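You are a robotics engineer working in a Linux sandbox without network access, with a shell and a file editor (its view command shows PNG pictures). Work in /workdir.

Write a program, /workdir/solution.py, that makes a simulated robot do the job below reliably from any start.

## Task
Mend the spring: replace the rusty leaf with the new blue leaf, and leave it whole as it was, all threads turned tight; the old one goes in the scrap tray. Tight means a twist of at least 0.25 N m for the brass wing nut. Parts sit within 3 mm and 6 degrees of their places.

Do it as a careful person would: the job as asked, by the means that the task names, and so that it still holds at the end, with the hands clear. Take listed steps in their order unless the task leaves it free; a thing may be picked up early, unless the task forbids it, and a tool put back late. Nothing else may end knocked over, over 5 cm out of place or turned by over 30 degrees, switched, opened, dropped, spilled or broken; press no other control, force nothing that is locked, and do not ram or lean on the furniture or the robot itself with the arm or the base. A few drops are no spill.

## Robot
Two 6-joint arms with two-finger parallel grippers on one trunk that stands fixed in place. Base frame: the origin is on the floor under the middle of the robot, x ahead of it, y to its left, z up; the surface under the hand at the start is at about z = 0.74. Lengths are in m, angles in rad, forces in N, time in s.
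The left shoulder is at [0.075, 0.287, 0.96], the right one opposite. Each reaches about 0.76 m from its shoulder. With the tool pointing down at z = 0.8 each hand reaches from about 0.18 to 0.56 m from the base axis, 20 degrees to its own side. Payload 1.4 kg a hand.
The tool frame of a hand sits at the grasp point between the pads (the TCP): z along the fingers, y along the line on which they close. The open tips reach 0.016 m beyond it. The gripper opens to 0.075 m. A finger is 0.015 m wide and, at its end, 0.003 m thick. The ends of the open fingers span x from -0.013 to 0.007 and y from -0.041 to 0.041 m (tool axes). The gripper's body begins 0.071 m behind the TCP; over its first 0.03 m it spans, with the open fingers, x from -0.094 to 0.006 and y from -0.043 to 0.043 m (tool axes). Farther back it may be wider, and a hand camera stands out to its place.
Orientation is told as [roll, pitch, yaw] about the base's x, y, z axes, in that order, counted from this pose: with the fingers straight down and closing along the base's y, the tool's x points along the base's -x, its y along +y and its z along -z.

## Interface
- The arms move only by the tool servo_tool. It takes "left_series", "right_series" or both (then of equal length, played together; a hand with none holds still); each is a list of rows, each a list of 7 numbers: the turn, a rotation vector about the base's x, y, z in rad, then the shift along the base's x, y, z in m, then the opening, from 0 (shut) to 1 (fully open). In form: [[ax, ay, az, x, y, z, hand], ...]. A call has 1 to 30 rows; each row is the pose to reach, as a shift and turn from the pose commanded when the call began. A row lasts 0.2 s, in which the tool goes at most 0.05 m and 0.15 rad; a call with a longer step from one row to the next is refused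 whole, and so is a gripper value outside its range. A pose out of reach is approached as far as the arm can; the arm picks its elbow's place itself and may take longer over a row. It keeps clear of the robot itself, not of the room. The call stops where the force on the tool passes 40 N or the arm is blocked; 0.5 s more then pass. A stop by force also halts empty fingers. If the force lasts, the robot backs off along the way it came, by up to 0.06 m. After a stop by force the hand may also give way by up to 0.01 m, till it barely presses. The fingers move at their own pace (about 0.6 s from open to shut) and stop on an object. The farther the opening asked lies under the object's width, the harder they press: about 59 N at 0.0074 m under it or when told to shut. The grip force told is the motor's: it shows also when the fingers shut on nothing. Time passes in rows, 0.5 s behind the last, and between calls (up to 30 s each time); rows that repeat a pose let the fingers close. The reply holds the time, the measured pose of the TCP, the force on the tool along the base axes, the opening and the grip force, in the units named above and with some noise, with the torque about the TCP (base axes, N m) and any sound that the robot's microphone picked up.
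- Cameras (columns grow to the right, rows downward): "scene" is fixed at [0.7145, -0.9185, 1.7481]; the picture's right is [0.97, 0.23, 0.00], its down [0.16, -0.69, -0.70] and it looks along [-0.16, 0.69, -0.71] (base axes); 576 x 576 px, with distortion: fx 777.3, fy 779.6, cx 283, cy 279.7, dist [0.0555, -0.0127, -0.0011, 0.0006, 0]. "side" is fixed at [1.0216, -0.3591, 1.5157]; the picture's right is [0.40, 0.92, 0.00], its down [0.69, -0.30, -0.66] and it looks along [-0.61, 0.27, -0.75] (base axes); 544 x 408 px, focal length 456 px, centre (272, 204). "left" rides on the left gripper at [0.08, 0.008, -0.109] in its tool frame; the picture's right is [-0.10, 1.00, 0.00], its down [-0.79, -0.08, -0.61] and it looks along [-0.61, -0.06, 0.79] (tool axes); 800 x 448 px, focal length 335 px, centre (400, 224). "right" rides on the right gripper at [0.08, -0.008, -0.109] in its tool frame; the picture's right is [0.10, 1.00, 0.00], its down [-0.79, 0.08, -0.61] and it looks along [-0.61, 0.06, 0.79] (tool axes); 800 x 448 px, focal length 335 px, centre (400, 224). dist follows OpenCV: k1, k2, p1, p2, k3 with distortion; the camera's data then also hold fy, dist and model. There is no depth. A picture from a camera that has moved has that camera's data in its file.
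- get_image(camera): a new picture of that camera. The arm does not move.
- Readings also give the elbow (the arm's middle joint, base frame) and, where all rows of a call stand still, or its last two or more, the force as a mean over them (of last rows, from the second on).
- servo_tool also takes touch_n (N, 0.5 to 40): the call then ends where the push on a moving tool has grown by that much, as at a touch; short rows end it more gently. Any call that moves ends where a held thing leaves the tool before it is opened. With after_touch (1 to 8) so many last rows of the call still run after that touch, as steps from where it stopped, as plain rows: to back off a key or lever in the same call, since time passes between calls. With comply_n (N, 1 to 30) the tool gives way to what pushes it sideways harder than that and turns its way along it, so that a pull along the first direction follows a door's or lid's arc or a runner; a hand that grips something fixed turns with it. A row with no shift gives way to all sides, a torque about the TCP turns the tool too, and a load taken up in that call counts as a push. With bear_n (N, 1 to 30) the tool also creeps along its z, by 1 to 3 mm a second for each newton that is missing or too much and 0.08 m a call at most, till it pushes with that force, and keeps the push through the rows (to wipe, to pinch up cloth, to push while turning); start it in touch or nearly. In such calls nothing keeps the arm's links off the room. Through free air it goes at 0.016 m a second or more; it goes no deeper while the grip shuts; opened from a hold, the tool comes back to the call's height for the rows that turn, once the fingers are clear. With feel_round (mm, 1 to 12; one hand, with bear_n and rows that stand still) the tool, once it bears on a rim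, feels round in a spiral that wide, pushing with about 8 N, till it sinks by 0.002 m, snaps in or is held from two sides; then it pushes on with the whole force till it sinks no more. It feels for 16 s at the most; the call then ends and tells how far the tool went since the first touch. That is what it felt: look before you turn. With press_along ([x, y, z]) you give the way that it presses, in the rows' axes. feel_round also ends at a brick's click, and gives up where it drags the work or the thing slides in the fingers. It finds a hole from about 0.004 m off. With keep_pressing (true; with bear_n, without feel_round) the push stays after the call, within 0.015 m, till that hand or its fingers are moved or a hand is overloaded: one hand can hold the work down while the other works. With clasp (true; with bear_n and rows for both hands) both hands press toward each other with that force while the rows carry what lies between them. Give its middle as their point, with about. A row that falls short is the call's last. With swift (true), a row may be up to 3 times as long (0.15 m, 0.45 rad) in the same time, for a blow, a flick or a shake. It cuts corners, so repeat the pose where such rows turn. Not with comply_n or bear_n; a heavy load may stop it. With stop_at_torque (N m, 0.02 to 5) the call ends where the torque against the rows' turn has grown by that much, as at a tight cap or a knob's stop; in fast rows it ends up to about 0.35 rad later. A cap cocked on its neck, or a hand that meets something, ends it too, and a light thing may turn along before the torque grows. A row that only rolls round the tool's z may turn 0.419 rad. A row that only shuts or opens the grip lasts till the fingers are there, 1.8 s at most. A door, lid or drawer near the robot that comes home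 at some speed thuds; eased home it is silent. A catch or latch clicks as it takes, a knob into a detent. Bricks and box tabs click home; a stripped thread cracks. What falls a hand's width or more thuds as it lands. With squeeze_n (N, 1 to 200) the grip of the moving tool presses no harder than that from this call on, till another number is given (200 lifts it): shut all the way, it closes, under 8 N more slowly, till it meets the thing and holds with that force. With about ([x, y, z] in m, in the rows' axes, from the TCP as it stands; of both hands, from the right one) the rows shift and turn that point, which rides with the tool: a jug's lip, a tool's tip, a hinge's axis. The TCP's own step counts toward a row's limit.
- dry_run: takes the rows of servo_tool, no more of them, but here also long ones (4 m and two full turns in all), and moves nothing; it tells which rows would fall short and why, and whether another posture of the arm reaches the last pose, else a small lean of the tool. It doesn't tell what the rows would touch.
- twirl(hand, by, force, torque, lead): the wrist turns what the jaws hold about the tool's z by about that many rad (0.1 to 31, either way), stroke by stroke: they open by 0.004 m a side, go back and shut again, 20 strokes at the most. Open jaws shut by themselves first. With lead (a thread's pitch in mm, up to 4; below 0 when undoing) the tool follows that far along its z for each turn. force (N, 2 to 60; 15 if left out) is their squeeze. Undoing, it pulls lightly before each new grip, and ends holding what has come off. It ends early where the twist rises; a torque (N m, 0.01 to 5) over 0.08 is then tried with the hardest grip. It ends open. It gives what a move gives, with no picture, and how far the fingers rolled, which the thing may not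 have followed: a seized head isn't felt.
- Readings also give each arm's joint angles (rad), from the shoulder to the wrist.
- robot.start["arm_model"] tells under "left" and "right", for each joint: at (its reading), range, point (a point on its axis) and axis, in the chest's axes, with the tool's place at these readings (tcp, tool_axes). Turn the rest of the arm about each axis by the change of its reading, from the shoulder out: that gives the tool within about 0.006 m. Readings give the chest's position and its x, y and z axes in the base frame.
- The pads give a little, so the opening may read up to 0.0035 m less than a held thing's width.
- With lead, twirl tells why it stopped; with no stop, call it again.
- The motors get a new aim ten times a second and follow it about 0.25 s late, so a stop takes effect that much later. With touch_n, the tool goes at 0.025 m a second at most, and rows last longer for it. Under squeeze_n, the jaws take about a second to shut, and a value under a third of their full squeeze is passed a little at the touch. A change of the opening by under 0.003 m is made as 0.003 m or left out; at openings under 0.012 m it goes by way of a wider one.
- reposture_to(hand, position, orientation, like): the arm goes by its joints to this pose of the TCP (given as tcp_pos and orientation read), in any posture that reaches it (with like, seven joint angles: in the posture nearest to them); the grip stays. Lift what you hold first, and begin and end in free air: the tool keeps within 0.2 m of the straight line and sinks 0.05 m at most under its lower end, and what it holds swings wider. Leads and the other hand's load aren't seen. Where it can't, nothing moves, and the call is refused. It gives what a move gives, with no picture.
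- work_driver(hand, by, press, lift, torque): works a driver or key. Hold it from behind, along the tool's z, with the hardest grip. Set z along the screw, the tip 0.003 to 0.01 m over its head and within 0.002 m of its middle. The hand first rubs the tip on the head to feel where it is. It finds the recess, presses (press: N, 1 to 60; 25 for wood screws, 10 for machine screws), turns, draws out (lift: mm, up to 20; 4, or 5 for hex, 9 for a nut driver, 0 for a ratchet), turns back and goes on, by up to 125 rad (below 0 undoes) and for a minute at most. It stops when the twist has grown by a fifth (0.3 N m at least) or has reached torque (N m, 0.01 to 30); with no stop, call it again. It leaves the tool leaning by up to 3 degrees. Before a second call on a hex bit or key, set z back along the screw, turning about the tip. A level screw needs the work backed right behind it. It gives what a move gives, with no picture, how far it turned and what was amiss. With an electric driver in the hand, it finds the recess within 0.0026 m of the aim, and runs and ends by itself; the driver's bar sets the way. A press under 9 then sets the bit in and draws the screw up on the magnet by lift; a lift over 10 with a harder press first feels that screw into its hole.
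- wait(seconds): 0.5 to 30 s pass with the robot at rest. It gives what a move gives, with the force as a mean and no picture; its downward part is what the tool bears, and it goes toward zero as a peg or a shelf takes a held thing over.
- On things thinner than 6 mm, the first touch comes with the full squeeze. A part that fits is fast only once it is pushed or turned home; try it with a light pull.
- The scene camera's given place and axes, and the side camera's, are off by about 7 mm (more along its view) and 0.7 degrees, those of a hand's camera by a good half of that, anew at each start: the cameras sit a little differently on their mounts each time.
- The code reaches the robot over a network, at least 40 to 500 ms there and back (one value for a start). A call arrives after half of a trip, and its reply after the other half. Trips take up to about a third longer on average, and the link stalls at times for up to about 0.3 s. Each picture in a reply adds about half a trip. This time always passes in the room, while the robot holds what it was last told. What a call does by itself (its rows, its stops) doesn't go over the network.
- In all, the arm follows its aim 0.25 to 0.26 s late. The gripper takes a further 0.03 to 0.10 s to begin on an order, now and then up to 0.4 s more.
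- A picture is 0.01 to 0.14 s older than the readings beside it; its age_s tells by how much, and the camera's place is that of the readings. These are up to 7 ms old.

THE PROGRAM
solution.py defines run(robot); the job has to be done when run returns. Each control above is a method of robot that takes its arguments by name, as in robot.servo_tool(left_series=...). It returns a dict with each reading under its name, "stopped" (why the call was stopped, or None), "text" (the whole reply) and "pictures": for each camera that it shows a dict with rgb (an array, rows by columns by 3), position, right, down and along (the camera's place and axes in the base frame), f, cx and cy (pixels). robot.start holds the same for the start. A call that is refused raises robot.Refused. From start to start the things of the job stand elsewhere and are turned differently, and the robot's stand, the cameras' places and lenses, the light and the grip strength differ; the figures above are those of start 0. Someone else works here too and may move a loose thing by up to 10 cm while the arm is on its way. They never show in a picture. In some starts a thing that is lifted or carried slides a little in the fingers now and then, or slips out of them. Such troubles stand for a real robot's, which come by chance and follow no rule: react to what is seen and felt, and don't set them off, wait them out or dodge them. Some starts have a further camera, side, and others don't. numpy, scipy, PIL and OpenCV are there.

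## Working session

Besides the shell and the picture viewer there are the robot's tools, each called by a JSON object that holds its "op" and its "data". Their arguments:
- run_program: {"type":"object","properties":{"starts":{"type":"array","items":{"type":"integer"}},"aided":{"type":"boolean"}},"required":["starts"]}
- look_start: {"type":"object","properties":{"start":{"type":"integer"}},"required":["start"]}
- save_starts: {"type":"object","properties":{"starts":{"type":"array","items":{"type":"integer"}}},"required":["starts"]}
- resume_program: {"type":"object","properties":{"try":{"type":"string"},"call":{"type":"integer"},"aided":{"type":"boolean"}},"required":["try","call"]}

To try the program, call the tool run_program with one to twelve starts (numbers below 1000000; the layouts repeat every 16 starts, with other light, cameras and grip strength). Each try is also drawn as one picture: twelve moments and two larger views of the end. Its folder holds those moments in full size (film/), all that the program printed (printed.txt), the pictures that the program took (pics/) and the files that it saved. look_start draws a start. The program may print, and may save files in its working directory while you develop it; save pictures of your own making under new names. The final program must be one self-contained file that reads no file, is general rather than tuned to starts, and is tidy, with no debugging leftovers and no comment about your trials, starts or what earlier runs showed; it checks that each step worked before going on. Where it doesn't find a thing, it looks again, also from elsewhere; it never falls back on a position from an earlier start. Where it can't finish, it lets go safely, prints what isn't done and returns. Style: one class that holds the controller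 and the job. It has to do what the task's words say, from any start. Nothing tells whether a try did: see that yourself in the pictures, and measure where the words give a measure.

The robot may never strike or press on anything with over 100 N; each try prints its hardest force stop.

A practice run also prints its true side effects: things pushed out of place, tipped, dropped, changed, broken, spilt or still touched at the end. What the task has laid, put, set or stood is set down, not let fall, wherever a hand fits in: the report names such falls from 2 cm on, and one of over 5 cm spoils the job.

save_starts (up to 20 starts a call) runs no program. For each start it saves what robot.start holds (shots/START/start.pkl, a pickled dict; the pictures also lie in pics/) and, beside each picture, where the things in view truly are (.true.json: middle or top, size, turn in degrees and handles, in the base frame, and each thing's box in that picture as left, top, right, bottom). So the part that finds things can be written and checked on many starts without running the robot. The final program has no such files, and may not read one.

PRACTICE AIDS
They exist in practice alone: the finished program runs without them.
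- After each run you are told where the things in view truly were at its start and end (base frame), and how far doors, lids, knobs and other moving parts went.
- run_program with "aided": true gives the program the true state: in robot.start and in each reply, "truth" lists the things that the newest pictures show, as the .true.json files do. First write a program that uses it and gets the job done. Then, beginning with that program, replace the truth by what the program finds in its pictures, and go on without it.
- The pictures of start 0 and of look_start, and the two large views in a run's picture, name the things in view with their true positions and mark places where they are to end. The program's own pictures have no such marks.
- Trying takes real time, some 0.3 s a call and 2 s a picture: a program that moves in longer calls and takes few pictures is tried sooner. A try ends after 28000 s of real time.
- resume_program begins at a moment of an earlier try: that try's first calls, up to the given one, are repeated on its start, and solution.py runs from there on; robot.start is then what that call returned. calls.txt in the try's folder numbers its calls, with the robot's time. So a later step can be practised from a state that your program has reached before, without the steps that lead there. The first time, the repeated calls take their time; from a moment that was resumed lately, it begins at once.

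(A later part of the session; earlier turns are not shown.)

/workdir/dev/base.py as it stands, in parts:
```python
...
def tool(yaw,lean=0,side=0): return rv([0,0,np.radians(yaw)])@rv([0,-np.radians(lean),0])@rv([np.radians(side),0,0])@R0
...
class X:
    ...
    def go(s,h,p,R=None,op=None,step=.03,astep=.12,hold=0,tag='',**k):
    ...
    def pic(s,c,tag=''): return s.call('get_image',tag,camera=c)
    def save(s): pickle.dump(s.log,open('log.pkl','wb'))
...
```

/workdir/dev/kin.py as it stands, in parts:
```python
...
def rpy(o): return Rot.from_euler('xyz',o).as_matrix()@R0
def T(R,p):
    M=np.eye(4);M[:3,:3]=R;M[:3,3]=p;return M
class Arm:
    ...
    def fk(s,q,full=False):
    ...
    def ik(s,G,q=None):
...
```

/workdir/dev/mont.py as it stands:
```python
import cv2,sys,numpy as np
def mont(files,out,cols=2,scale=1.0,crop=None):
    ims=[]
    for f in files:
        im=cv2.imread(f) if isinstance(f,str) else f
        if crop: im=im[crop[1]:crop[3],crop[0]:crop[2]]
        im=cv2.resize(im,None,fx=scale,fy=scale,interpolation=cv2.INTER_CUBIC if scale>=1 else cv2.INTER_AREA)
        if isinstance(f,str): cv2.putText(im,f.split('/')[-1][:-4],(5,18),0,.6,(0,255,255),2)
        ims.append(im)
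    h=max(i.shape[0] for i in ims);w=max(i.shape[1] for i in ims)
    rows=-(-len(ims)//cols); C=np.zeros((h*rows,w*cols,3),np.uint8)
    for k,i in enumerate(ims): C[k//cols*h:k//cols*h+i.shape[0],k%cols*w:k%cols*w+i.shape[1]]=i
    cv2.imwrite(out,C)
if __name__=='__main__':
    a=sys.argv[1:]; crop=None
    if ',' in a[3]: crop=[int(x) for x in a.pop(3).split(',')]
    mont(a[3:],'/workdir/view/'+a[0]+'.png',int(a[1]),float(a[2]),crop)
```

View /workdir/view/a.png

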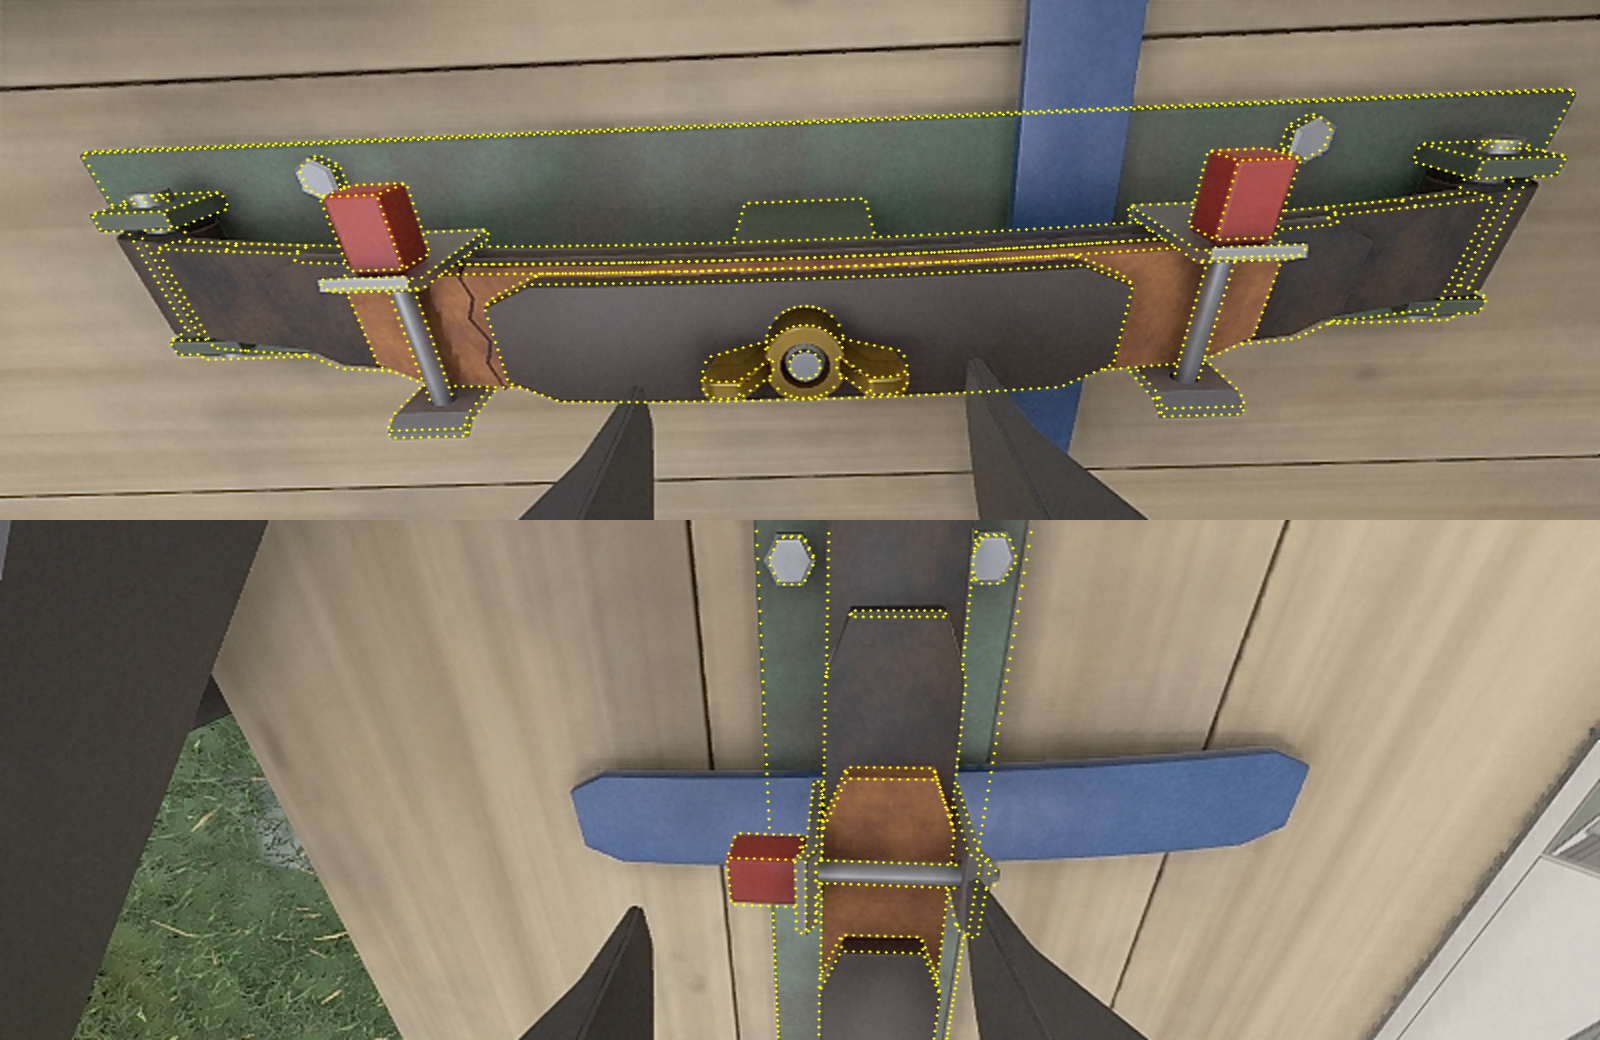

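```bash
cd /workdir/dev; cat > col0.py <<'EOF'
from geo import *
from mont import mont
np.set_printoptions(precision=2,suppress=True,linewidth=150)
ims=[]
for i in range(16):
    s=pickle.load(open(f'../shots/{i}/start.pkl','rb'))
    o=[]
    for c in('left','right','scene'):
        im=s['pictures'][c]['rgb']; f=np.log(cv2.blur(im,(3,3)).astype(np.float32)+8)
        a,b,l=f[...,0]-f[...,1],f[...,2]-f[...,1],f.mean(2)
        m=(a>.02)&(a<.3)&(b<-.1)&(b>-.5)&(l>4.4)
        o.append(np.array([m.mean(),np.median(a[m]),np.median(b[m]),np.median(l[m]),s['pictures'][c]['f']]))
        if c!='scene': ims.append(im[:,:,::-1].copy())
    print(i,*o)
mont(ims,'../view/a.png',4,.5)
EOF
python3 col0.py
```

```text
0 [  0.49   0.15  -0.25   4.96 335.  ] [  0.32   0.1   -0.24   5.06 335.  ] [  0.44   0.11  -0.22   4.99 777.3 ]
1 [  0.36   0.14  -0.24   4.76 335.  ] [  0.24   0.17  -0.24   4.85 335.  ] [  0.42   0.12  -0.22   4.92 777.3 ]
2 [  0.28   0.06  -0.2    4.85 335.  ] [  0.24   0.09  -0.17   5.01 335.  ] [  0.23   0.09  -0.17   4.95 777.3 ]
3 [  0.3    0.09  -0.22   4.8  335.  ] [  0.15   0.17  -0.25   4.97 335.  ] [  0.4    0.08  -0.21   4.82 561.8 ]
4 [  0.4    0.14  -0.23   4.85 335.  ] [  0.27   0.16  -0.25   4.88 335.  ] [  0.36   0.13  -0.23   4.79 777.3 ]
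5 [  0.31   0.1   -0.22   4.75 335.  ] [  0.25   0.16  -0.26   4.84 335.  ] [  0.38   0.07  -0.18   4.84 777.3 ]
6 [  0.47   0.08  -0.19   4.88 335.  ] [  0.31   0.12  -0.22   5.04 335.  ] [  0.37   0.1   -0.19   4.78 777.3 ]
7 [  0.53   0.12  -0.23   4.79 335.  ] [  0.24   0.11  -0.21   4.85 335.  ] [  0.37   0.1   -0.2    4.79 777.3 ]
8 [  0.44   0.12  -0.22   4.88 335.  ] [  0.3    0.11  -0.21   4.92 335.  ] [  0.34   0.1   -0.19   4.86 777.3 ]
9 [  0.49   0.13  -0.25   4.74 335.  ] [  0.23   0.12  -0.21   4.96 335.  ] [  0.35   0.13  -0.22   4.81 638.1 ]
10 [  0.52   0.15  -0.24   4.82 335.  ] [  0.24   0.1   -0.23   4.79 335.  ] [  0.37   0.12  -0.25   4.8  685.3 ]
11 [  0.3    0.11  -0.18   4.86 335.  ] [  0.22   0.1   -0.17   4.92 335.  ] [  0.33   0.11  -0.19   4.91 777.3 ]
12 [  0.39   0.1   -0.23   4.86 335.  ] [  0.27   0.08  -0.18   4.91 335.  ] [  0.34   0.07  -0.18   4.89 722.4 ]
13 [  0.49   0.08  -0.17   4.97 335.  ] [  0.3    0.1   -0.24   5.01 335.  ] [  0.38   0.11  -0.17   5.12 777.3 ]
14 [  0.6    0.11  -0.21   4.95 335.  ] [  0.27   0.11  -0.24   4.88 335.  ] [  0.39   0.07  -0.2    4.99 640.  ]
15 [  0.46   0.07  -0.19   4.78 335.  ] [  0.25   0.09  -0.18   4.84 335.  ] [  0.31   0.09  -0.21   4.9  643.4 ]
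```

View /workdir/view/a.png

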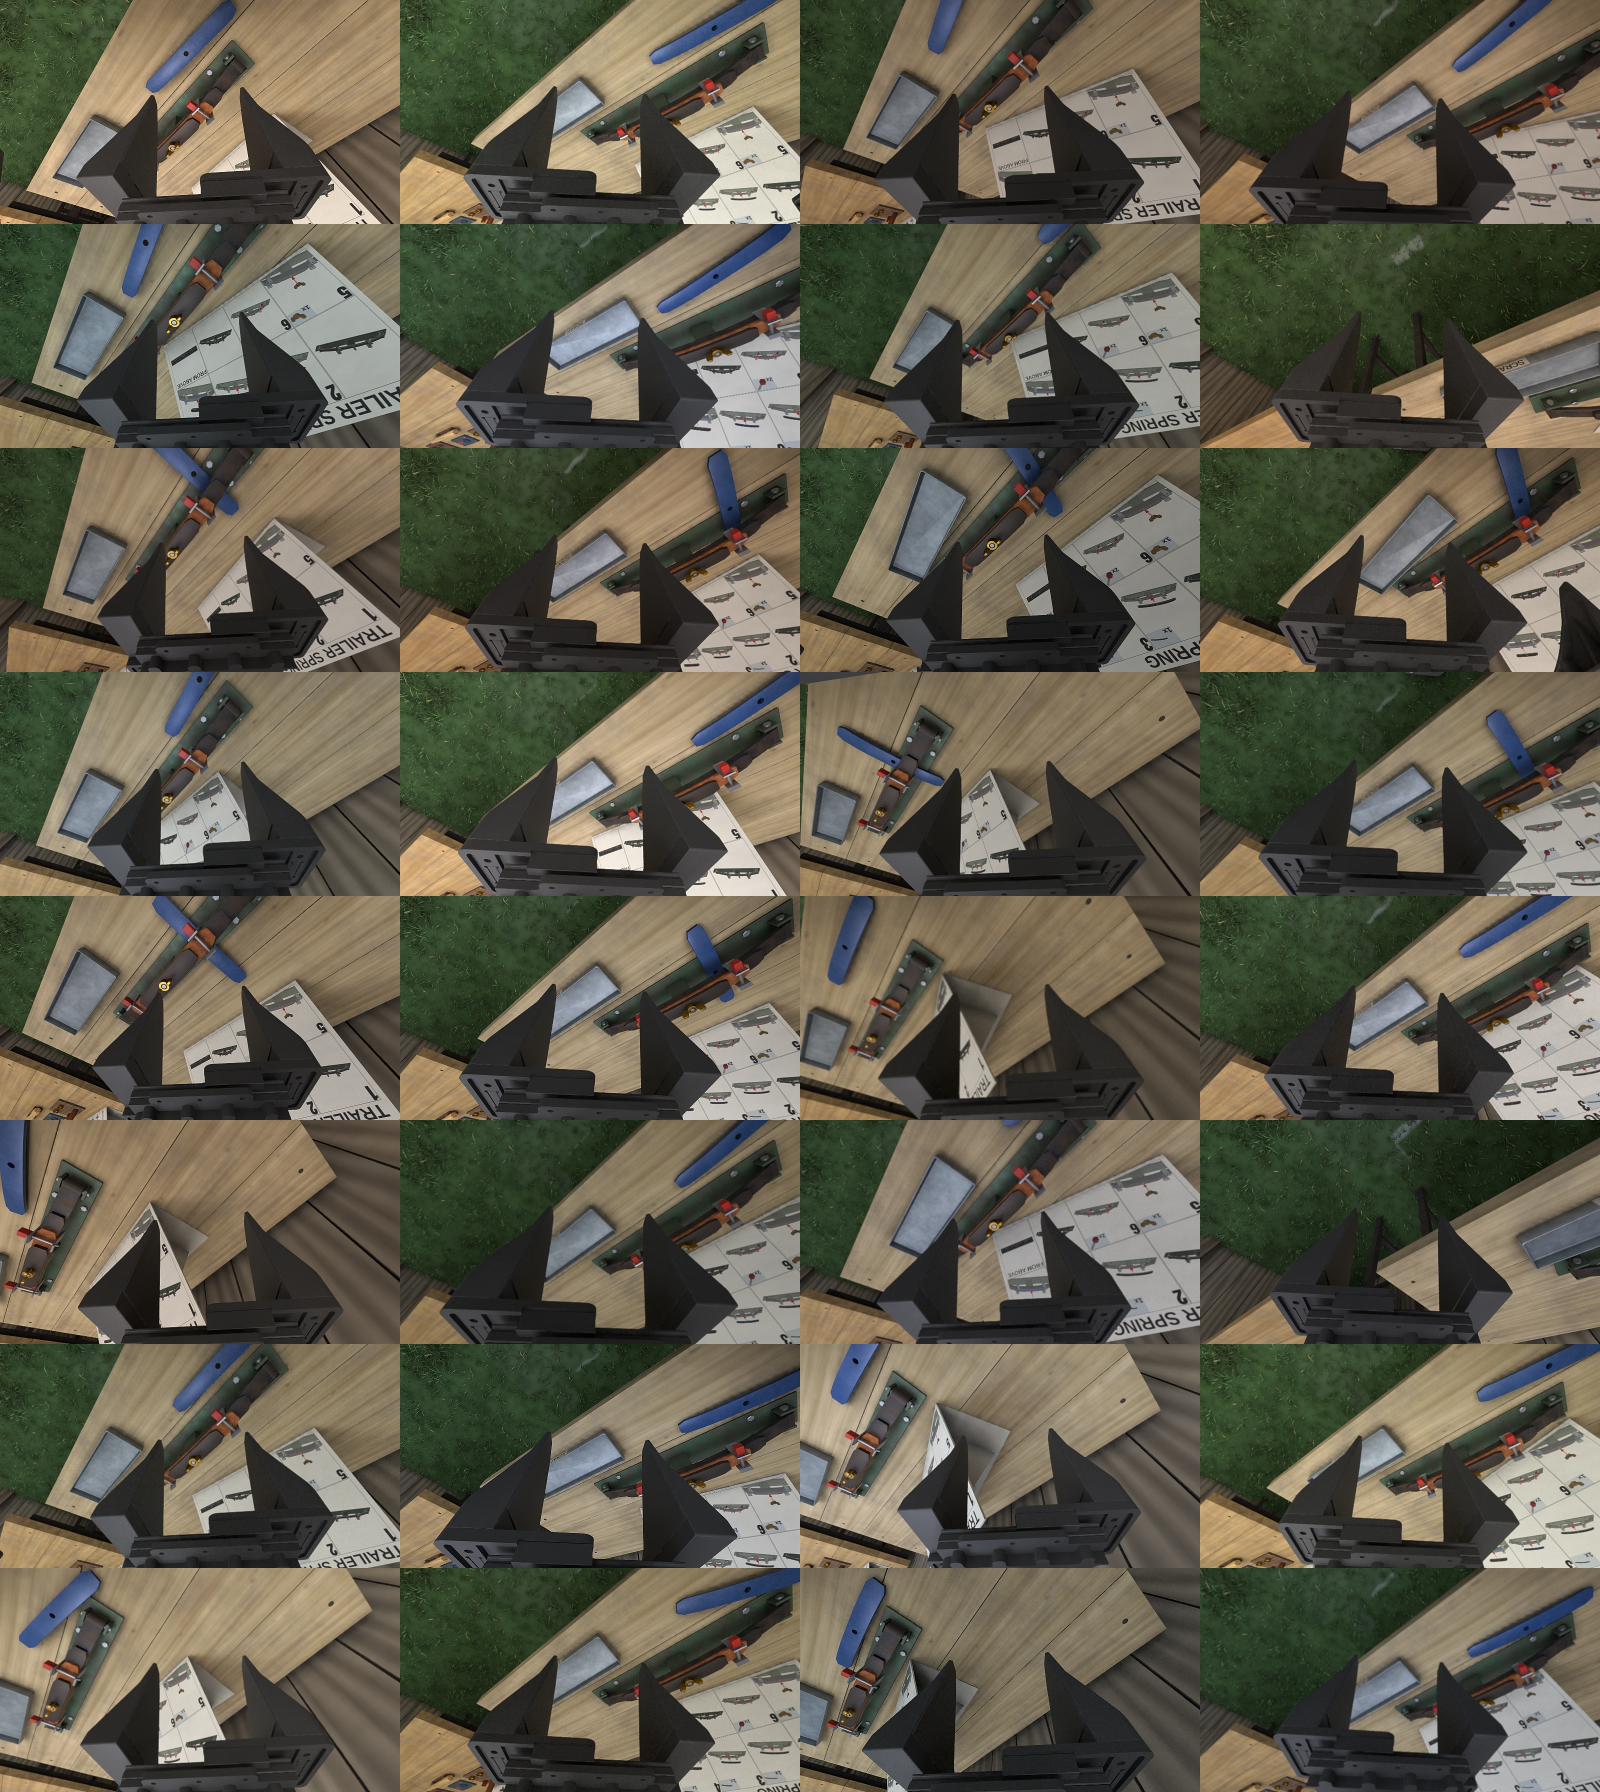

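```bash
cd /workdir; cat > dev/e2.py <<'EOF'
def run(robot):
    x=X(robot)
    try:
        # plain wood behind the fingers
        x.go('left',np.array([.33,.5,.98]),tool(30,0),tag='a')
        x.go('left',np.array([.3,.52,.85]),tool(40,-15),tag='a',hold=2)
        for op in (1,.75,.5,.25,.0):
            x.go('left',x.cmd['left'][0],op=op,hold=4,tag='op'); x.pic('left','op')
        x.go('left',np.array([.33,.5,.98]),tool(30,0),op=.5,tag='a')
        x.go('right',np.array([.34,-.1,1.0]),tool(90,20),tag='b')
        x.go('left',np.array([.33,.1,.93]),tool(0,0),tag='c',hold=2)
        x.pic('right','look')
        x.go('left',np.array([.33,.1,.93]),tool(-60,0),tag='c',hold=2)
        x.pic('right','look')
        x.go('left',np.array([.33,.1,.93]),tool(30,0),tag='c',hold=2)
        x.pic('right','look');x.pic('scene');x.pic('side')
        # small steps
        x.go('left',np.array([.35,.2,.93]),tool(-45,0),tag='c',hold=2)
        p=x.cmd['left'][0]
        for ax in range(3):
            for k in (1,2,3,4,5,6,5,4,3,2,1,0):
                x.go('left',p+np.eye(3)[ax]*k*.001,tag='s%d %d'%(ax,k))
    finally: x.save()
EOF
cat dev/base.py dev/e2.py > solution.py
```

```text
(no output)
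```

{"op": "run_program", "data": {"starts": [10], "aided": true}}

```text
start 10: the program ran to its end; ended at 66 s after 59 calls; force stops 0; side effects: none; picture: runs/003_start10/film.png
truly, at the start (base frame, m): long black leaf middle [0.47, 0.046, 0.804], turned -45.0 degrees; blue leaf middle [0.259, 0.111, 0.749], turned -38.0 degrees; short black leaf middle [0.47, 0.046, 0.826], turned -45.0 degrees; red clip pin middle [0.389, 0.118, 0.824], turned -45.0 degrees; red clip pin middle [0.542, -0.035, 0.824], turned -45.0 degrees; brass wing nut middle [0.47, 0.046, 0.844], turned -45.0 degrees; rusty leaf middle [0.47, 0.046, 0.815], turned -45.0 degrees; scrap top [0.566, -0.24, 0.744], turned -45.0 degrees; scrap tray middle [0.566, -0.24, 0.752], turned -45.0 degrees; leaflet middle [0.594, 0.259, 0.873], turned -45.0 degrees
truly, at the end (base frame, m): long black leaf middle [0.47, 0.046, 0.804], turned -45.0 degrees; blue leaf middle [0.259, 0.111, 0.749], turned -38.0 degrees; short black leaf middle [0.47, 0.046, 0.826], turned -45.0 degrees; red clip pin middle [0.389, 0.118, 0.824], turned -45.0 degrees; red clip pin middle [0.542, -0.035, 0.824], turned -45.0 degrees; brass wing nut middle [0.47, 0.046, 0.844], turned -45.0 degrees; rusty leaf middle [0.47, 0.046, 0.815], turned -45.0 degrees; scrap top [0.566, -0.24, 0.744], turned -45.0 degrees; leaflet middle [0.594, 0.259, 0.873], turned -45.0 degrees; scrap tray middle [0.566, -0.24, 0.752], turned -45.0 degrees
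 0.5 -0.6 -2. ] deg [0.2  0.36 0.2 ] F [3.0, -2.4, 1.1] w 0.038 None []
s0 0 left t 45.3 err mm [ 0.1 -0.2 -2.9] deg [0.28 0.45 0.14] F [3.0, -1.9, 0.0] w 0.038 None []
s1 1 left t 46.2 err mm [ 0.3 -0.8 -2.4] deg [0.32 0.41 0.19] F [3.1, -1.0, 1.3] w 0.038 None []
s1 2 left t 47.1 err mm [ 0.3 -1.7 -2.5] deg [0.32 0.41 0.19] F [4.1, -0.9, 0.5] w 0.038 None []
s1 3 left t 48.0 err mm [-0.1 -1.9 -2.5] deg [0.32 0.41 0.19] F [2.7, -1.5, 1.0] w 0.038 None []
s1 4 left t 48.9 err mm [ 0.2 -2.3 -2.6] deg [0.32 0.41 0.19] F [1.9, -1.2, 0.4] w 0.038 None []
s1 5 left t 49.7 err mm [ 0.4 -2.2 -2.6] deg [0.32 0.41 0.19] F [4.1, -1.7, 0.4] w 0.038 None []
s1 6 left t 50.6 err mm [ 0.  -2.  -2.5] deg [0.32 0.41 0.19] F [3.4, -2.0, 0.3] w 0.038 None []
s1 5 left t 51.5 err mm [-0.4 -1.  -2.5] deg [0.36 0.45 0.19] F [3.6, -2.6, 0.6] w 0.038 None []
s1 4 left t 52.4 err mm [-0.2 -0.5 -2.3] deg [0.32 0.57 0.08] F [1.6, -0.6, 0.0] w 0.038 None []
s1 3 left t 53.3 err mm [-0.3  0.2 -2.3] deg [0.32 0.57 0.08] F [0.8, -0.3, -0.9] w 0.038 None []
s1 2 left t 54.1 err mm [-0.7  0.8 -2.4] deg [0.28 0.53 0.02] F [1.1, 0.2, -0.7] w 0.038 None []
s1 1 left t 55.0 err mm [-0.8  1.6 -2.4] deg [0.28 0.53 0.02] F [0.1, 0.2, -0.3] w 0.038 None []
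s1 0 left t 55.9 err mm [-1.3  1.6 -2.3] deg [0.28 0.53 0.02] F [0.4, -0.1, 0.2] w 0.038 None []
s2 1 left t 56.7 err mm [-1.2  1.6 -3.3] deg [0.28 0.53 0.02] F [-0.9, 0.0, -1.3] w 0.038 None []
s2 2 left t 57.6 err mm [-0.4  1.6 -3.2] deg [0.2  0.36 0.02] F [-0.8, -0.5, -1.5] w 0.038 None []
s2 3 left t 58.5 err mm [-0.9  1.5 -3.8] deg [0.28 0.45 0.02] F [-0.2, 1.0, -1.2] w 0.038 None []
s2 4 left t 59.4 err mm [-0.3  0.9 -4. ] deg [0.2  0.36 0.02] F [-1.8, 1.5, -1.8] w 0.038 None []
s2 5 left t 60.2 err mm [-0.7  1.1 -4.4] deg [0.28 0.45 0.02] F [-0.5, 0.0, -2.0] w 0.038 None []
s2 6 left t 61.1 err mm [-0.1  0.9 -3.5] deg [0.2  0.36 0.02] F [2.1, -0.4, -1.1] w 0.038 None []
s2 5 left t 62.0 err mm [-0.3  0.7 -2.6] deg [0.28 0.45 0.02] F [0.6, 0.3, -1.3] w 0.038 None []
s2 4 left t 62.9 err mm [ 0.4  1.2 -1.7] deg [0.2  0.36 0.08] F [-1.9, 0.7, -0.3] w 0.038 None []
s2 3 left t 63.7 err mm [ 0.4  0.4 -0.7] deg [0.2  0.2  0.02] F [3.6, -0.6, 1.1] w 0.038 None []
s2 2 left t 64.6 err mm [0.6 0.4 0.3] deg [0.16 0.16 0.02] F [1.0, -0.7, 0.6] w 0.038 None []
s2 1 left t 65.5 err mm [ 0.8  0.3 -0.5] deg [0.16 0.16 0.02] F [1.8, -0.2, 0.2] w 0.038 None []
s2 0 left t 66.4 err mm [0.7 0.4 0.5] deg [0.16 0.16 0.02] F [2.7, -0.3, 1.5] w 0.038 None []
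```

```bash
cd /workdir; head -26 runs/003_start10/printed.txt; ls runs/003_start10/pics/*.png; P=runs/003_start10/pics; python3 dev/mont.py a 2 1 $(ls $P/*_left.png | sed -n '2p;4p;6p') $(ls $P/*_right.png | tail -3)
```

```text
a left t 1.6 err mm [-2.8 -2.8  1. ] deg [ 0.16  0.29 -0.49] F [-4.8, -3.7, -2.4] w 0.075 None []
a left t 3.7 err mm [ 0.6 -0.8  3.9] deg [ 0.04 -0.48 -0.39] F [-3.0, -3.8, 1.3] w 0.075 None []
op left t 5.5 err mm [ 0.6 -0.8  4. ] deg [ 0.04 -0.48 -0.39] F [-0.9, -0.9, 1.0] w 0.075 None []
op left t 7.6 err mm [ 0.4 -0.8  3.6] deg [-0.09 -0.5  -0.42] F [-1.7, -1.3, 1.0] w 0.056 None []
op left t 9.8 err mm [ 0.3 -0.9  3.4] deg [-0.16 -0.42 -0.42] F [-0.5, -0.8, 0.2] w 0.038 None []
op left t 11.9 err mm [ 0.2 -0.8  3.4] deg [-0.16 -0.42 -0.42] F [-1.6, -2.0, 0.9] w 0.019 None []
op left t 14.1 err mm [ 0.2 -0.7  3.3] deg [-0.16 -0.42 -0.31] F [-0.4, -1.6, 0.8] w 0.0 None []
a left t 16.1 err mm [-2.2  0.8 -5.3] deg [-0.46  0.79  0.71] F [-1.1, 0.0, -2.6] w 0.038 None []
b right t 19.6 err mm [-0.6 -1.5  2.6] deg [ 0.11 -0.22 -0.7 ] F [-2.5, -1.5, -1.4] w 0.075 None []
c left t 23.5 err mm [-1.3 -1.3  1.2] deg [-0.23  0.11 -0.17] F [-2.6, 2.2, 0.3] w 0.038 None []
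c left t 26.6 err mm [ 0.5  0.6 -0.5] deg [-0.12  0.2   0.53] F [1.8, -0.6, 1.7] w 0.038 None []
c left t 30.7 err mm [-0.5 -2.6 -2.4] deg [ 0.23  0.4  -0.38] F [2.6, -2.6, 0.8] w 0.038 None []
c left t 34.8 err mm [-0.2 -1.6 -2.1] deg [0.2  0.36 0.2 ] F [0.7, -1.5, -0.3] w 0.038 None []
s0 1 left t 35.7 err mm [-1.5 -1.4 -2. ] deg [0.28 0.45 0.2 ] F [-0.3, -0.2, -0.5] w 0.038 None []
s0 2 left t 36.6 err mm [-1.3 -0.6 -1.2] deg [0.2  0.37 0.31] F [-2.6, 0.5, -1.3] w 0.038 None []
s0 3 left t 37.5 err mm [-1.  -0.8 -0.5] deg [0.16 0.16 0.31] F [-2.7, 1.0, -1.2] w 0.038 None []
s0 4 left t 38.3 err mm [-1.5 -1.  -0.1] deg [0.16 0.   0.31] F [-3.0, 1.5, -0.1] w 0.038 None []
s0 5 left t 39.2 err mm [-1.8 -1.3  0.5] deg [ 0.08 -0.08  0.31] F [-2.9, 0.8, -0.1] w 0.038 None []
s0 6 left t 40.1 err mm [-1.1 -1.5  1.1] deg [ 0.08 -0.08  0.31] F [-3.4, 2.3, -0.4] w 0.038 None []
s0 5 left t 40.9 err mm [ 0.  -1.4  1.1] deg [ 0.08 -0.08  0.31] F [-2.5, 0.6, 0.1] w 0.038 None []
s0 4 left t 41.8 err mm [ 0.9 -1.7  1.1] deg [ 0.08 -0.08  0.19] F [0.9, -0.5, -0.5] w 0.038 None []
s0 3 left t 42.7 err mm [ 0.9 -1.  -0.3] deg [0.08 0.08 0.19] F [4.3, -1.0, 1.4] w 0.038 None []
s0 2 left t 43.6 err mm [ 0.1 -0.9 -2. ] deg [0.2  0.36 0.2 ] F [3.8, -0.8, 0.4] w 0.038 None []
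s0 1 left t 44.5 err mm [ 0.5 -0.6 -2. ] deg [0.2  0.36 0.2 ] F [3.0, -2.4, 1.1] w 0.038 None []
s0 0 left t 45.3 err mm [ 0.1 -0.2 -2.9] deg [0.28 0.45 0.14] F [3.0, -1.9, 0.0] w 0.038 None []
s1 1 left t 46.2 err mm [ 0.3 -0.8 -2.4] deg [0.32 0.41 0.19] F [3.1, -1.0, 1.3] w 0.038 None []
runs/003_start10/pics/000_left.png
runs/003_start10/pics/000_right.png
runs/003_start10/pics/000_scene.png
runs/003_start10/pics/000_side.png
runs/003_start10/pics/005_left.png
runs/003_start10/pics/007_left.png
runs/003_start10/pics/009_left.png
runs/003_start10/pics/012_left.png
runs/003_start10/pics/014_left.png
runs/003_start10/pics/019_right.png
runs/003_start10/pics/022_right.png
runs/003_start10/pics/024_right.png
runs/003_start10/pics/025_scene.png
runs/003_start10/pics/026_side.png
```

View /workdir/view/a.png

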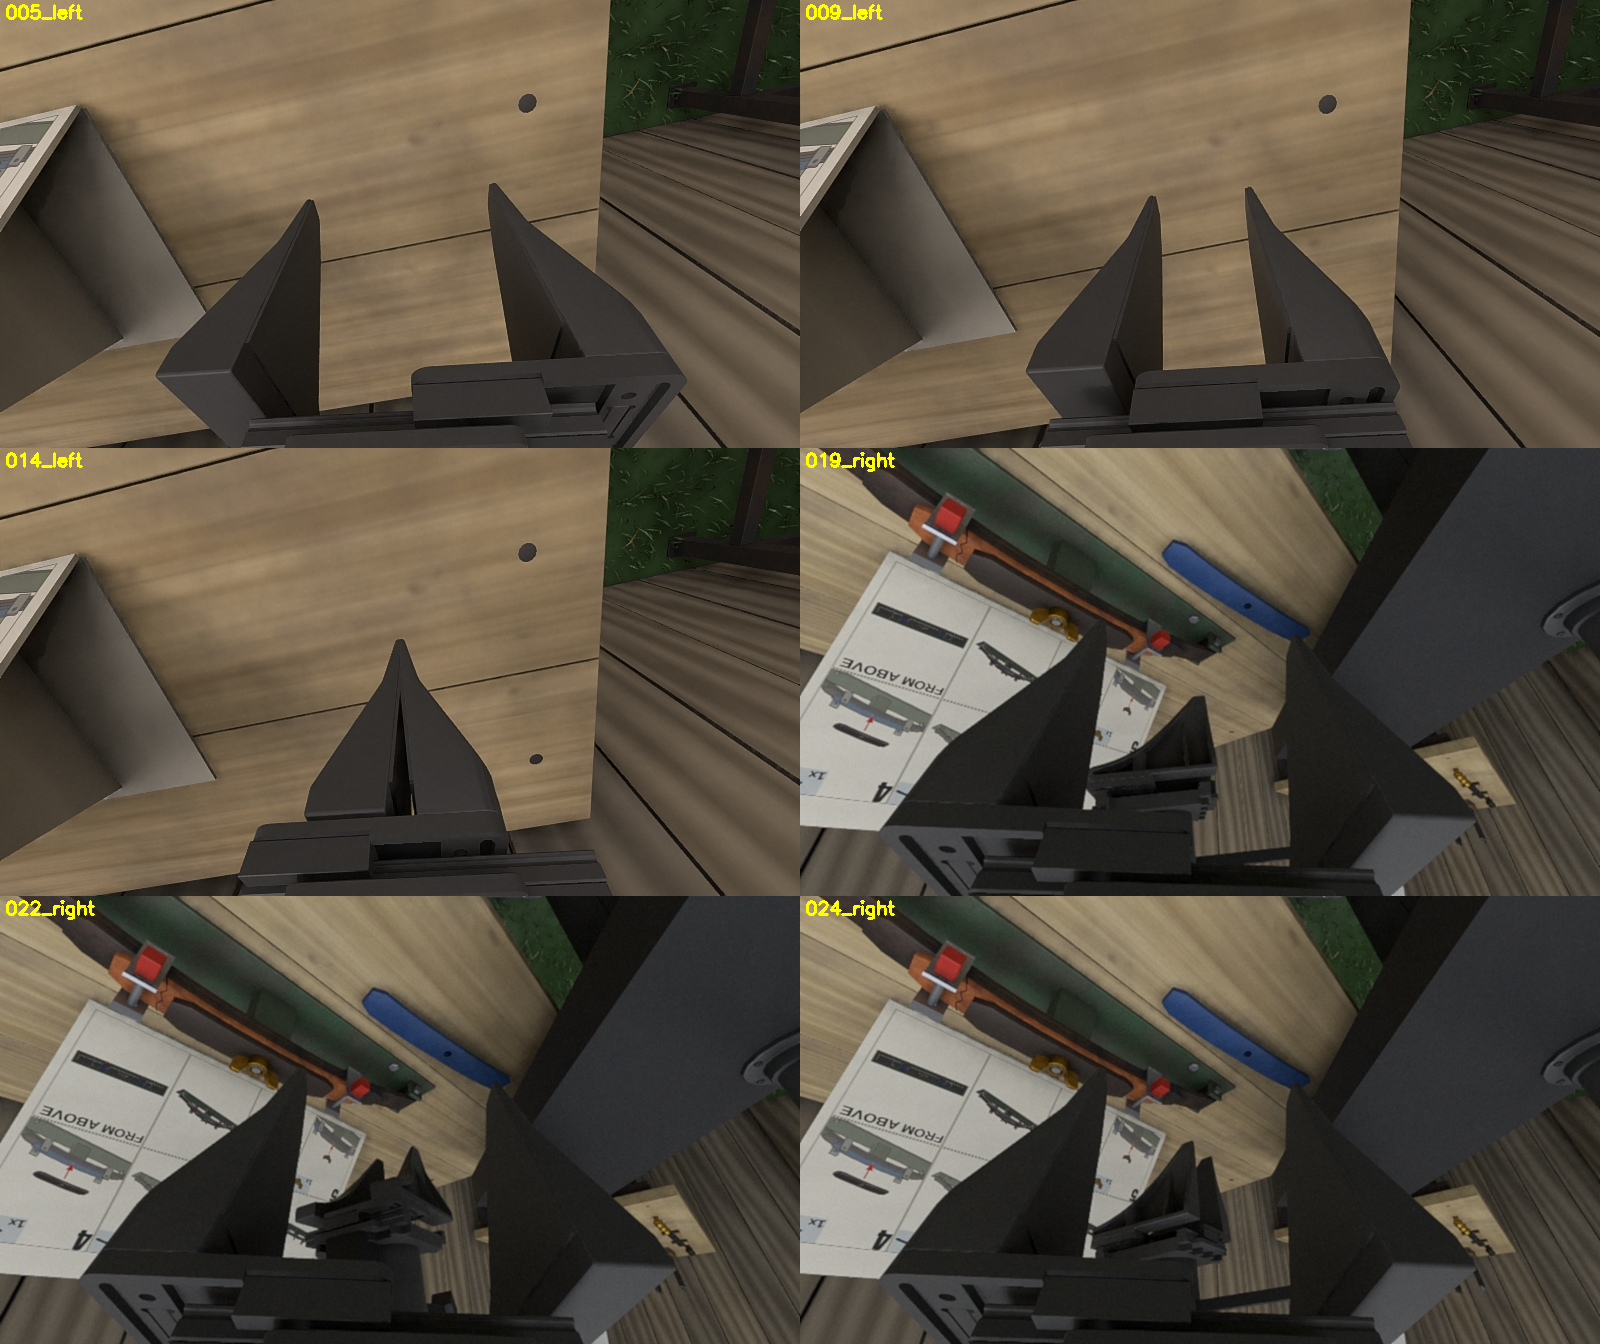

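```bash
cd /workdir/dev; cat > an1.py <<'EOF'
from kin import *
import sys
np.set_printoptions(precision=1,suppress=True,linewidth=170)
for run,s in (('002_start8',8),('003_start10',10)):
    st=pickle.load(open(f'../shots/{s}/start.pkl','rb'));A=Arm(st,'left')
    L=pickle.load(open(f'../runs/{run}/log.pkl','rb'));qp=A.at
    for d in L:
        if d['_name']!='servo_tool' or 'left_series' not in d['_args']: continue
        q=np.array(d['left_joint angles'])[[0,1,3,4,5,6]]
        p,R=d['_cmd']['left'];qc,e=A.ik(T(R,p),q)
        M=T(rpy(d['left_orientation']),d['left_tcp_pos']);qm,_=A.ik(M,q)
        Mq,J,_,_=A.fk(q,True)
        print('%-5s'%d['_tag'],'move',np.clip((qc-qp)*1e3,-99,99).round(0),'lag',(q-qc)*1e3,'fk-tcp',(Mq[:3,3]-M[:3,3])*1e3,'tau',J.T@np.r_[d['left_force'],d['left_moment']]);qp=qc
EOF
python3 an1.py
```

```text
a     move [ 99.  99. -99. -99. -68. -99.] lag [ 2.  -7.5  4.5  8.   7.5  8.5] fk-tcp [-0.3  0.1 -0.3] tau [-0.4  0.8  1.8  1.2  0.2  0. ]
v0    move [ 32.  99.  99. -99.  75.  26.] lag [ -2.1 -15.4  -1.2   8.   -4.8  -1.6] fk-tcp [0.  0.1 0.3] tau [-0.5 -0.3  0.4  0.6  0.2 -0.1]
v1    move [-84.  23.  25. -49.   0.  99.] lag [ 5.  -6.7 -9.4  7.5  2.2 -2.9] fk-tcp [-0.1  0.6  0.3] tau [ 0.  -0.8 -0.4  0.1 -0.   0. ]
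v2    move [-69. -75.  99. -40.   0.  99.] lag [  1.   17.1 -12.4  10.7  -1.8 -11.3] fk-tcp [ 0.2 -0.1  0.3] tau [-0.1 -0.3 -1.4 -1.   0.   0.1]
v3    move [ 99. -99.  99. -99.  99.  99.] lag [  0.8  11.  -10.9  15.7  -6.4  -0.1] fk-tcp [-0.3 -0.6 -0.2] tau [ 0.1 -0.7 -1.6 -1.   0.   0.1]
v4    move [-37. -99.  99. -99.  -7. -41.] lag [ 2.6  9.5 -9.2  7.6  5.   5.7] fk-tcp [ 0.1 -0.2  0.1] tau [ 0.3 -0.3 -1.  -0.6 -0.1  0.1]
v5    move [-99.  99. -99.  99. -99. -99.] lag [ 5.5 -6.6  7.1 -9.1  3.2  7.1] fk-tcp [ 0.1 -0.2 -0.4] tau [ 0.2  0.3  0.9  0.6  0.  -0.1]
v6    move [ 99.  55. -68.  12.  -0. -99.] lag [ -1.1 -11.9  11.9  -2.6   3.2   2.9] fk-tcp [ 0.3 -0.1 -0. ] tau [-0.2  0.4  1.   0.6  0.1 -0. ]
v7    move [ 99. -40.  50.  -9.  -0. -99.] lag [ 0.5 13.2 -7.7  1.8  2.2 10. ] fk-tcp [-0.5 -0.  -0.2] tau [-0.3 -0.4 -1.4 -0.9  0.2 -0.1]
v8    move [-99. -99.  99. -99. -99. -99.] lag [ 9.9  6.  -6.5  2.8 14.9 11.6] fk-tcp [ 0.3 -0.2 -0.1] tau [-0.  -0.3 -1.  -0.7  0.  -0.1]
v9    move [ 99.  99. -99. -32.  73.  99.] lag [  0.9 -18.5  11.9  -5.4   2.1   0.1] fk-tcp [0.6 0.3 0.5] tau [ 0.2  0.4  1.2  0.8 -0.1  0. ]
v10   move [ 99.  99. -99.  34.  71.  99.] lag [  1.1 -18.7  25.5 -14.4   1.2  -3.9] fk-tcp [-0.6 -0.3 -0.8] tau [ 0.1  0.6  1.6  1.  -0.1  0. ]
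v11   move [ 67.  99. -99.  99.  99.  25.] lag [ -1.8 -15.6  17.3  -9.8  -1.2  -1.8] fk-tcp [0.2 0.5 0. ] tau [-0.2  0.7  1.6  1.3  0.   0.1]
v12   move [-40.  -6.   7.  99.  99.  99.] lag [ 1.9 -0.8 -7.3 -0.7 -6.8 -7.5] fk-tcp [-0.1  0.2  0.1] tau [ 0.2 -0.2  0.   0.1 -0.1 -0. ]
v13   move [-25. -99.  99.  43.  99. -42.] lag [  1.8  15.  -11.   -4.1  -7.    1. ] fk-tcp [-0.  -0.1 -0.3] tau [ 0.2 -0.5 -1.4 -1.  -0.1  0.2]
op    move [0. 0. 0. 0. 0. 0.] lag [  1.8  15.  -11.   -4.1  -7.    1. ] fk-tcp [ 0.1 -0.2 -0.2] tau [ 0.1 -0.1 -0.8 -0.7 -0.1  0.1]
op    move [ 0.  0. -0.  0.  0.  0.] lag [  1.8  15.  -11.   -0.1  -7.    1. ] fk-tcp [-0.1 -0.3 -0.1] tau [ 0.1 -0.2 -0.6 -0.4 -0.   0.1]
op    move [-0. -0.  0. -0. -0. -0.] lag [ 1.8 10.  -2.  -2.1 -7.   1. ] fk-tcp [-0.4 -0.1 -0.3] tau [ 0.4 -0.3 -1.2 -0.9 -0.2  0.2]
op    move [-0.  0. -0. -0. -0. -0.] lag [ 0.8 10.  -2.  -2.1 -7.   1. ] fk-tcp [-0.3  0.2 -0.3] tau [ 0.2 -0.3 -1.2 -0.9 -0.1  0.2]
a     move [-99.  99. -99. -22. -13.  99.] lag [  4.9 -14.3  17.2  -0.3   5.2  -1.6] fk-tcp [-0.  -0.1 -0.1] tau [ 0.1  0.7  1.9  1.4  0.  -0. ]
a     move [-99.  99.  99. -99.   9.  67.] lag [  2.3 -11.3   1.3   4.9  -3.9  -5.9] fk-tcp [-0.  -0.2 -0.1] tau [ 0.3  0.2  1.4  1.3 -0.1  0. ]
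op    move [ 0. -0.  0. -0.  0. -0.] lag [  2.3 -13.3   1.3   4.9  -3.9  -5.9] fk-tcp [ 0.1 -0.1  0.4] tau [ 0.  -0.1  0.3  0.4 -0.   0. ]
op    move [-0.  0. -0.  0. -0.  0.] lag [  2.3 -11.3   1.3   4.9  -3.9  -5.9] fk-tcp [ 0.2 -0.2  0.2] tau [-0.1 -0.   0.6  0.6  0.  -0. ]
op    move [-0.  0. -0.  0. -0.  0.] lag [ 2.3 -9.3  1.3  4.9 -3.9 -5.9] fk-tcp [ 0.1 -0.3 -0.2] tau [ 0.1  0.   0.3  0.2 -0.1 -0. ]
op    move [0. 0. 0. 0. 0. 0.] lag [ 2.3 -9.3  1.3  4.9 -3.9 -5.9] fk-tcp [ 0.2 -0.4 -0.2] tau [ 0.2 -0.   0.6  0.6 -0.1 -0.1]
op    move [0. 0. 0. 0. 0. 0.] lag [ 2.3 -9.3  1.3  4.9 -3.9 -5.9] fk-tcp [ 0.2 -0.5 -0.1] tau [ 0.3 -0.1  0.3  0.4 -0.2  0. ]
a     move [ 99. -99. -99.  99.  -9. -67.] lag [-5.1  8.7 12.2 -5.3  2.2  7.4] fk-tcp [ 0.1 -0.2 -0.2] tau [-0.2  0.7  0.6 -0.   0.1 -0. ]
c     move [ 99. -25.  99. -99.  -0.  99.] lag [ 3.9 -2.9 -0.4  1.9 -3.8 -0. ] fk-tcp [-0.  -0.1 -0. ] tau [-0.  -0.   0.8  0.8  0.  -0.1]
c     move [ 99.  17. -25.   7.   0. -99.] lag [-5.2  2.7 -0.8 -0.3 -3.8  3. ] fk-tcp [ 0.2  0.1 -0.3] tau [-0.3 -0.6 -0.8 -0.3  0.1  0. ]
c     move [-99. -81.  99. -31.  -0.  99.] lag [ 7.3 13.3 -7.5  2.8  0.2 -0.2] fk-tcp [-0.1  0.1 -0. ] tau [ 0.2 -0.3 -1.1 -0.8 -0.2  0.1]
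c     move [-99. -34.  45. -11.   0. -99.] lag [ 5.3 11.5 -4.   0.   2.2  8.8] fk-tcp [ 0.2 -0.2 -0.3] tau [ 0.3  0.  -0.3 -0.3 -0.2  0.1]
s0 1  move [-1.  3. -5.  1.  0. -1.] lag [6.4 8.  0.6 0.9 2.2 9.9] fk-tcp [ 0.1 -0.2 -0.3] tau [ 0.1  0.1  0.1  0.  -0.1  0. ]
s0 2  move [-1.  3. -5.  1. -0. -1.] lag [3.5 4.5 1.2 1.8 2.2 7. ] fk-tcp [ 0.   0.  -0.2] tau [ 0.1  0.4  1.   0.5 -0.1  0.1]
s0 3  move [-1.  3. -5.  1.  0. -1.] lag [2.6 1.  0.8 0.7 2.2 8. ] fk-tcp [0.2 0.3 0.1] tau [-0.1  0.5  1.1  0.7 -0.   0.1]
s0 4  move [-1.  3. -5.  1. -0. -1.] lag [ 3.7 -1.5  2.5 -0.4  2.2  9.1] fk-tcp [0.5 0.2 0. ] tau [-0.2  0.1  0.9  0.7  0.1  0.1]
s0 5  move [-1.  4. -5.  1. -0. -1.] lag [ 4.7 -5.   3.1 -0.6  2.2 10.2] fk-tcp [0.6 0.2 0.3] tau [ 0.   0.1  0.8  0.7 -0.   0.1]
s0 6  move [-1.  3. -5.  1.  0. -1.] lag [ 4.8 -1.5 -1.2  4.3  2.2 10.2] fk-tcp [-0.2  0.3 -0.2] tau [-0.3  0.2  1.2  0.9  0.1  0. ]
s0 5  move [ 1. -3.  5. -1. -0.  1.] lag [ 3.7  2.  -5.8  3.4  2.2  9.2] fk-tcp [ 0.2  0.1 -0.3] tau [ 0.   0.1  0.7  0.6 -0.   0.1]
s0 4  move [ 1. -4.  5. -1. -0.  1.] lag [  3.7   4.5 -10.5   4.6   2.2   8.1] fk-tcp [0.2 0.1 0. ] tau [ 0.   0.1 -0.2 -0.3 -0.   0. ]
s0 3  move [ 1. -4.  5. -1.  0.  1.] lag [ 2.6  8.  -8.2  1.7  2.2  7.1] fk-tcp [ 0.3 -0.3 -0.2] tau [-0.2 -0.5 -1.5 -1.   0.1 -0.1]
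s0 2  move [ 1. -3.  5. -1.  0.  1.] lag [ 1.5 11.5 -3.8  1.8  2.2  6. ] fk-tcp [-0.1  0.5 -0.4] tau [-0.2 -0.2 -1.1 -0.9  0.1 -0.1]
s0 1  move [ 1. -3.  5. -1. -0.  1.] lag [ 0.4 11.  -6.4  2.9  2.2  4.9] fk-tcp [0.1 0.4 0.3] tau [ 0.4 -0.4 -1.2 -0.8 -0.1  0. ]
s0 0  move [ 1. -3.  5. -1.  0.  1.] lag [ 1.3 12.5 -2.   0.   2.2  3.8] fk-tcp [-0.1 -0.  -0.2] tau [ 0.3 -0.1 -1.  -0.9 -0.1 -0. ]
s1 1  move [-3. -1.  2. -0.  0. -3.] lag [ 2.  12.9 -3.8  0.5  2.2  6.5] fk-tcp [-0.   0.1 -0.4] tau [-0.  -0.5 -1.2 -0.7  0.  -0. ]
s1 2  move [-3. -1.  2. -0.  0. -3.] lag [ 4.7 14.3 -5.7  0.9  2.2  9.2] fk-tcp [-0.   0.  -0.3] tau [-0.2 -0.3 -1.3 -1.   0.1 -0.1]
s1 3  move [-3. -1.  2. -0.  0. -3.] lag [ 6.4 13.7 -4.5  1.4  2.2  9.9] fk-tcp [-0.2 -0.1 -0.4] tau [ 0.1 -0.4 -1.1 -0.7 -0.  -0. ]
s1 4  move [-3. -1.  2. -0.  0. -3.] lag [ 5.1 15.1 -6.3  1.8  2.2 10.5] fk-tcp [-0.1  0.5 -0.3] tau [ 0.1 -0.2 -0.7 -0.5 -0.1  0. ]
s1 5  move [-3. -1.  2. -0.  0. -3.] lag [ 5.8 16.5 -8.1  2.2  2.2 10.2] fk-tcp [ 0.   0.1 -0.3] tau [ 0.1 -0.2 -1.3 -1.  -0.  -0. ]
s1 6  move [-3. -1.  2. -0. -0. -3.] lag [ 5.5 13.9 -6.9  2.6  2.2  8.9] fk-tcp [0.2 0.1 0.1] tau [ 0.2 -0.2 -1.2 -0.9 -0.1  0. ]
s1 5  move [ 3.  1. -2.  0. -0.  3.] lag [ 2.8 11.5 -3.1  2.2  2.2  6.2] fk-tcp [0.1 0.3 0. ] tau [ 0.4 -0.3 -1.3 -1.  -0.1 -0. ]
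s1 4  move [ 3.  1. -2.  0. -0.  3.] lag [ 2.1 11.1 -1.3  1.8  2.2  5.5] fk-tcp [-0.4  0.2 -0.5] tau [-0.  -0.  -0.4 -0.4 -0.  -0. ]
s1 3  move [ 3.  1. -2.  0. -0.  3.] lag [0.4 9.7 0.5 1.4 2.2 2.9] fk-tcp [-0.4  0.2 -0.5] tau [ 0.   0.3 -0.  -0.2  0.  -0. ]
s1 2  move [ 3.  1. -2.  0. -0.  3.] lag [-2.3  8.3  2.3  0.9  2.2  0.2] fk-tcp [-0.   0.6 -0.4] tau [-0.2  0.2 -0.1 -0.2  0.1 -0. ]
s1 1  move [ 3.  1. -2.  0. -0.  3.] lag [-3.   6.9  4.2  0.5  2.2 -2.5] fk-tcp [-0.1  0.2 -0.4] tau [-0.   0.1  0.1  0.   0.  -0. ]
s1 0  move [ 3.  1. -2.  0.  0.  3.] lag [-1.7  4.5  6.   0.   2.2 -2.2] fk-tcp [-0.  -0.  -0.2] tau [ 0.  -0.1 -0.2 -0.1  0.  -0.1]
s2 1  move [ 0. -1. -3.  4.  0. -0.] lag [-1.7  5.1  7.2 -3.8  2.2 -2.2] fk-tcp [ 0.4 -0.2  0.2] tau [ 0.1  0.4  0.5  0.1 -0.1 -0. ]
s2 2  move [-0. -1. -3.  4. -0. -0.] lag [-1.7  6.7  5.4 -3.6  2.2 -2.2] fk-tcp [-0.  -0.4  0. ] tau [ 0.3  0.4  0.4  0.  -0.1 -0. ]
s2 3  move [ 0. -1. -3.  4.  0. -0.] lag [-1.7  6.3  8.7 -6.4  2.2 -2.2] fk-tcp [ 0.3 -0.2 -0. ] tau [-0.2  0.3  0.4  0.1  0.1 -0.1]
s2 4  move [ 0. -1. -3.  4.  0. -0.] lag [-1.7  6.9  8.9 -8.3  2.2 -2.2] fk-tcp [ 0.   0.3 -0.1] tau [-0.2  0.5  1.   0.4  0.1 -0.1]
s2 5  move [ 0. -1. -3.  4.  0.  0.] lag [-1.7  7.5 10.2 -8.1  2.2 -0.2] fk-tcp [-0.   0.1 -0.1] tau [ 0.1  0.5  0.5 -0.  -0.1 -0. ]
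s2 6  move [-0. -1. -3.  4. -0. -0.] lag [-1.7  8.   4.4 -4.9  2.2 -2.2] fk-tcp [0.2 0.1 0.1] tau [-0.1  0.2 -0.4 -0.6  0.  -0.1]
s2 5  move [-0.  1.  3. -4. -0.  0.] lag [-1.7  7.5  1.2 -1.1  2.2 -2.2] fk-tcp [0.4 0.3 0.2] tau [-0.1  0.3  0.1 -0.2  0.1 -0. ]
s2 4  move [-0.  1.  3. -4. -0. -0.] lag [-3.7  7.9 -2.1  0.7  2.2 -2.2] fk-tcp [ 0.3  0.2 -0.1] tau [-0.1  0.2  0.7  0.5  0.   0.1]
s2 3  move [-0.  1.  3. -4. -0. -0.] lag [-1.7  6.3 -3.3  2.5  2.2 -0.2] fk-tcp [ 0.   0.4 -0.3] tau [-0.1 -0.4 -1.2 -0.8  0.2 -0.1]
s2 2  move [-0.  1.  3. -4. -0. -0.] lag [-1.6  5.7 -6.5  4.4  2.2 -2.2] fk-tcp [ 0.3  0.2 -0.4] tau [ 0.2 -0.2 -0.4 -0.2  0.  -0.1]
s2 1  move [ 0.  1.  3. -4.  0.  0.] lag [-1.6  5.1 -4.8  1.2  2.2 -0.2] fk-tcp [0.3 0.2 0.1] tau [-0.1 -0.1 -0.5 -0.4  0.1 -0.1]
s2 0  move [-0.  1.  3. -4. -0. -0.] lag [-1.6  4.5 -7.9  5.   2.2 -2.2] fk-tcp [0.5 0.1 0.1] tau [-0.2 -0.5 -1.  -0.5  0.1 -0.1]
```

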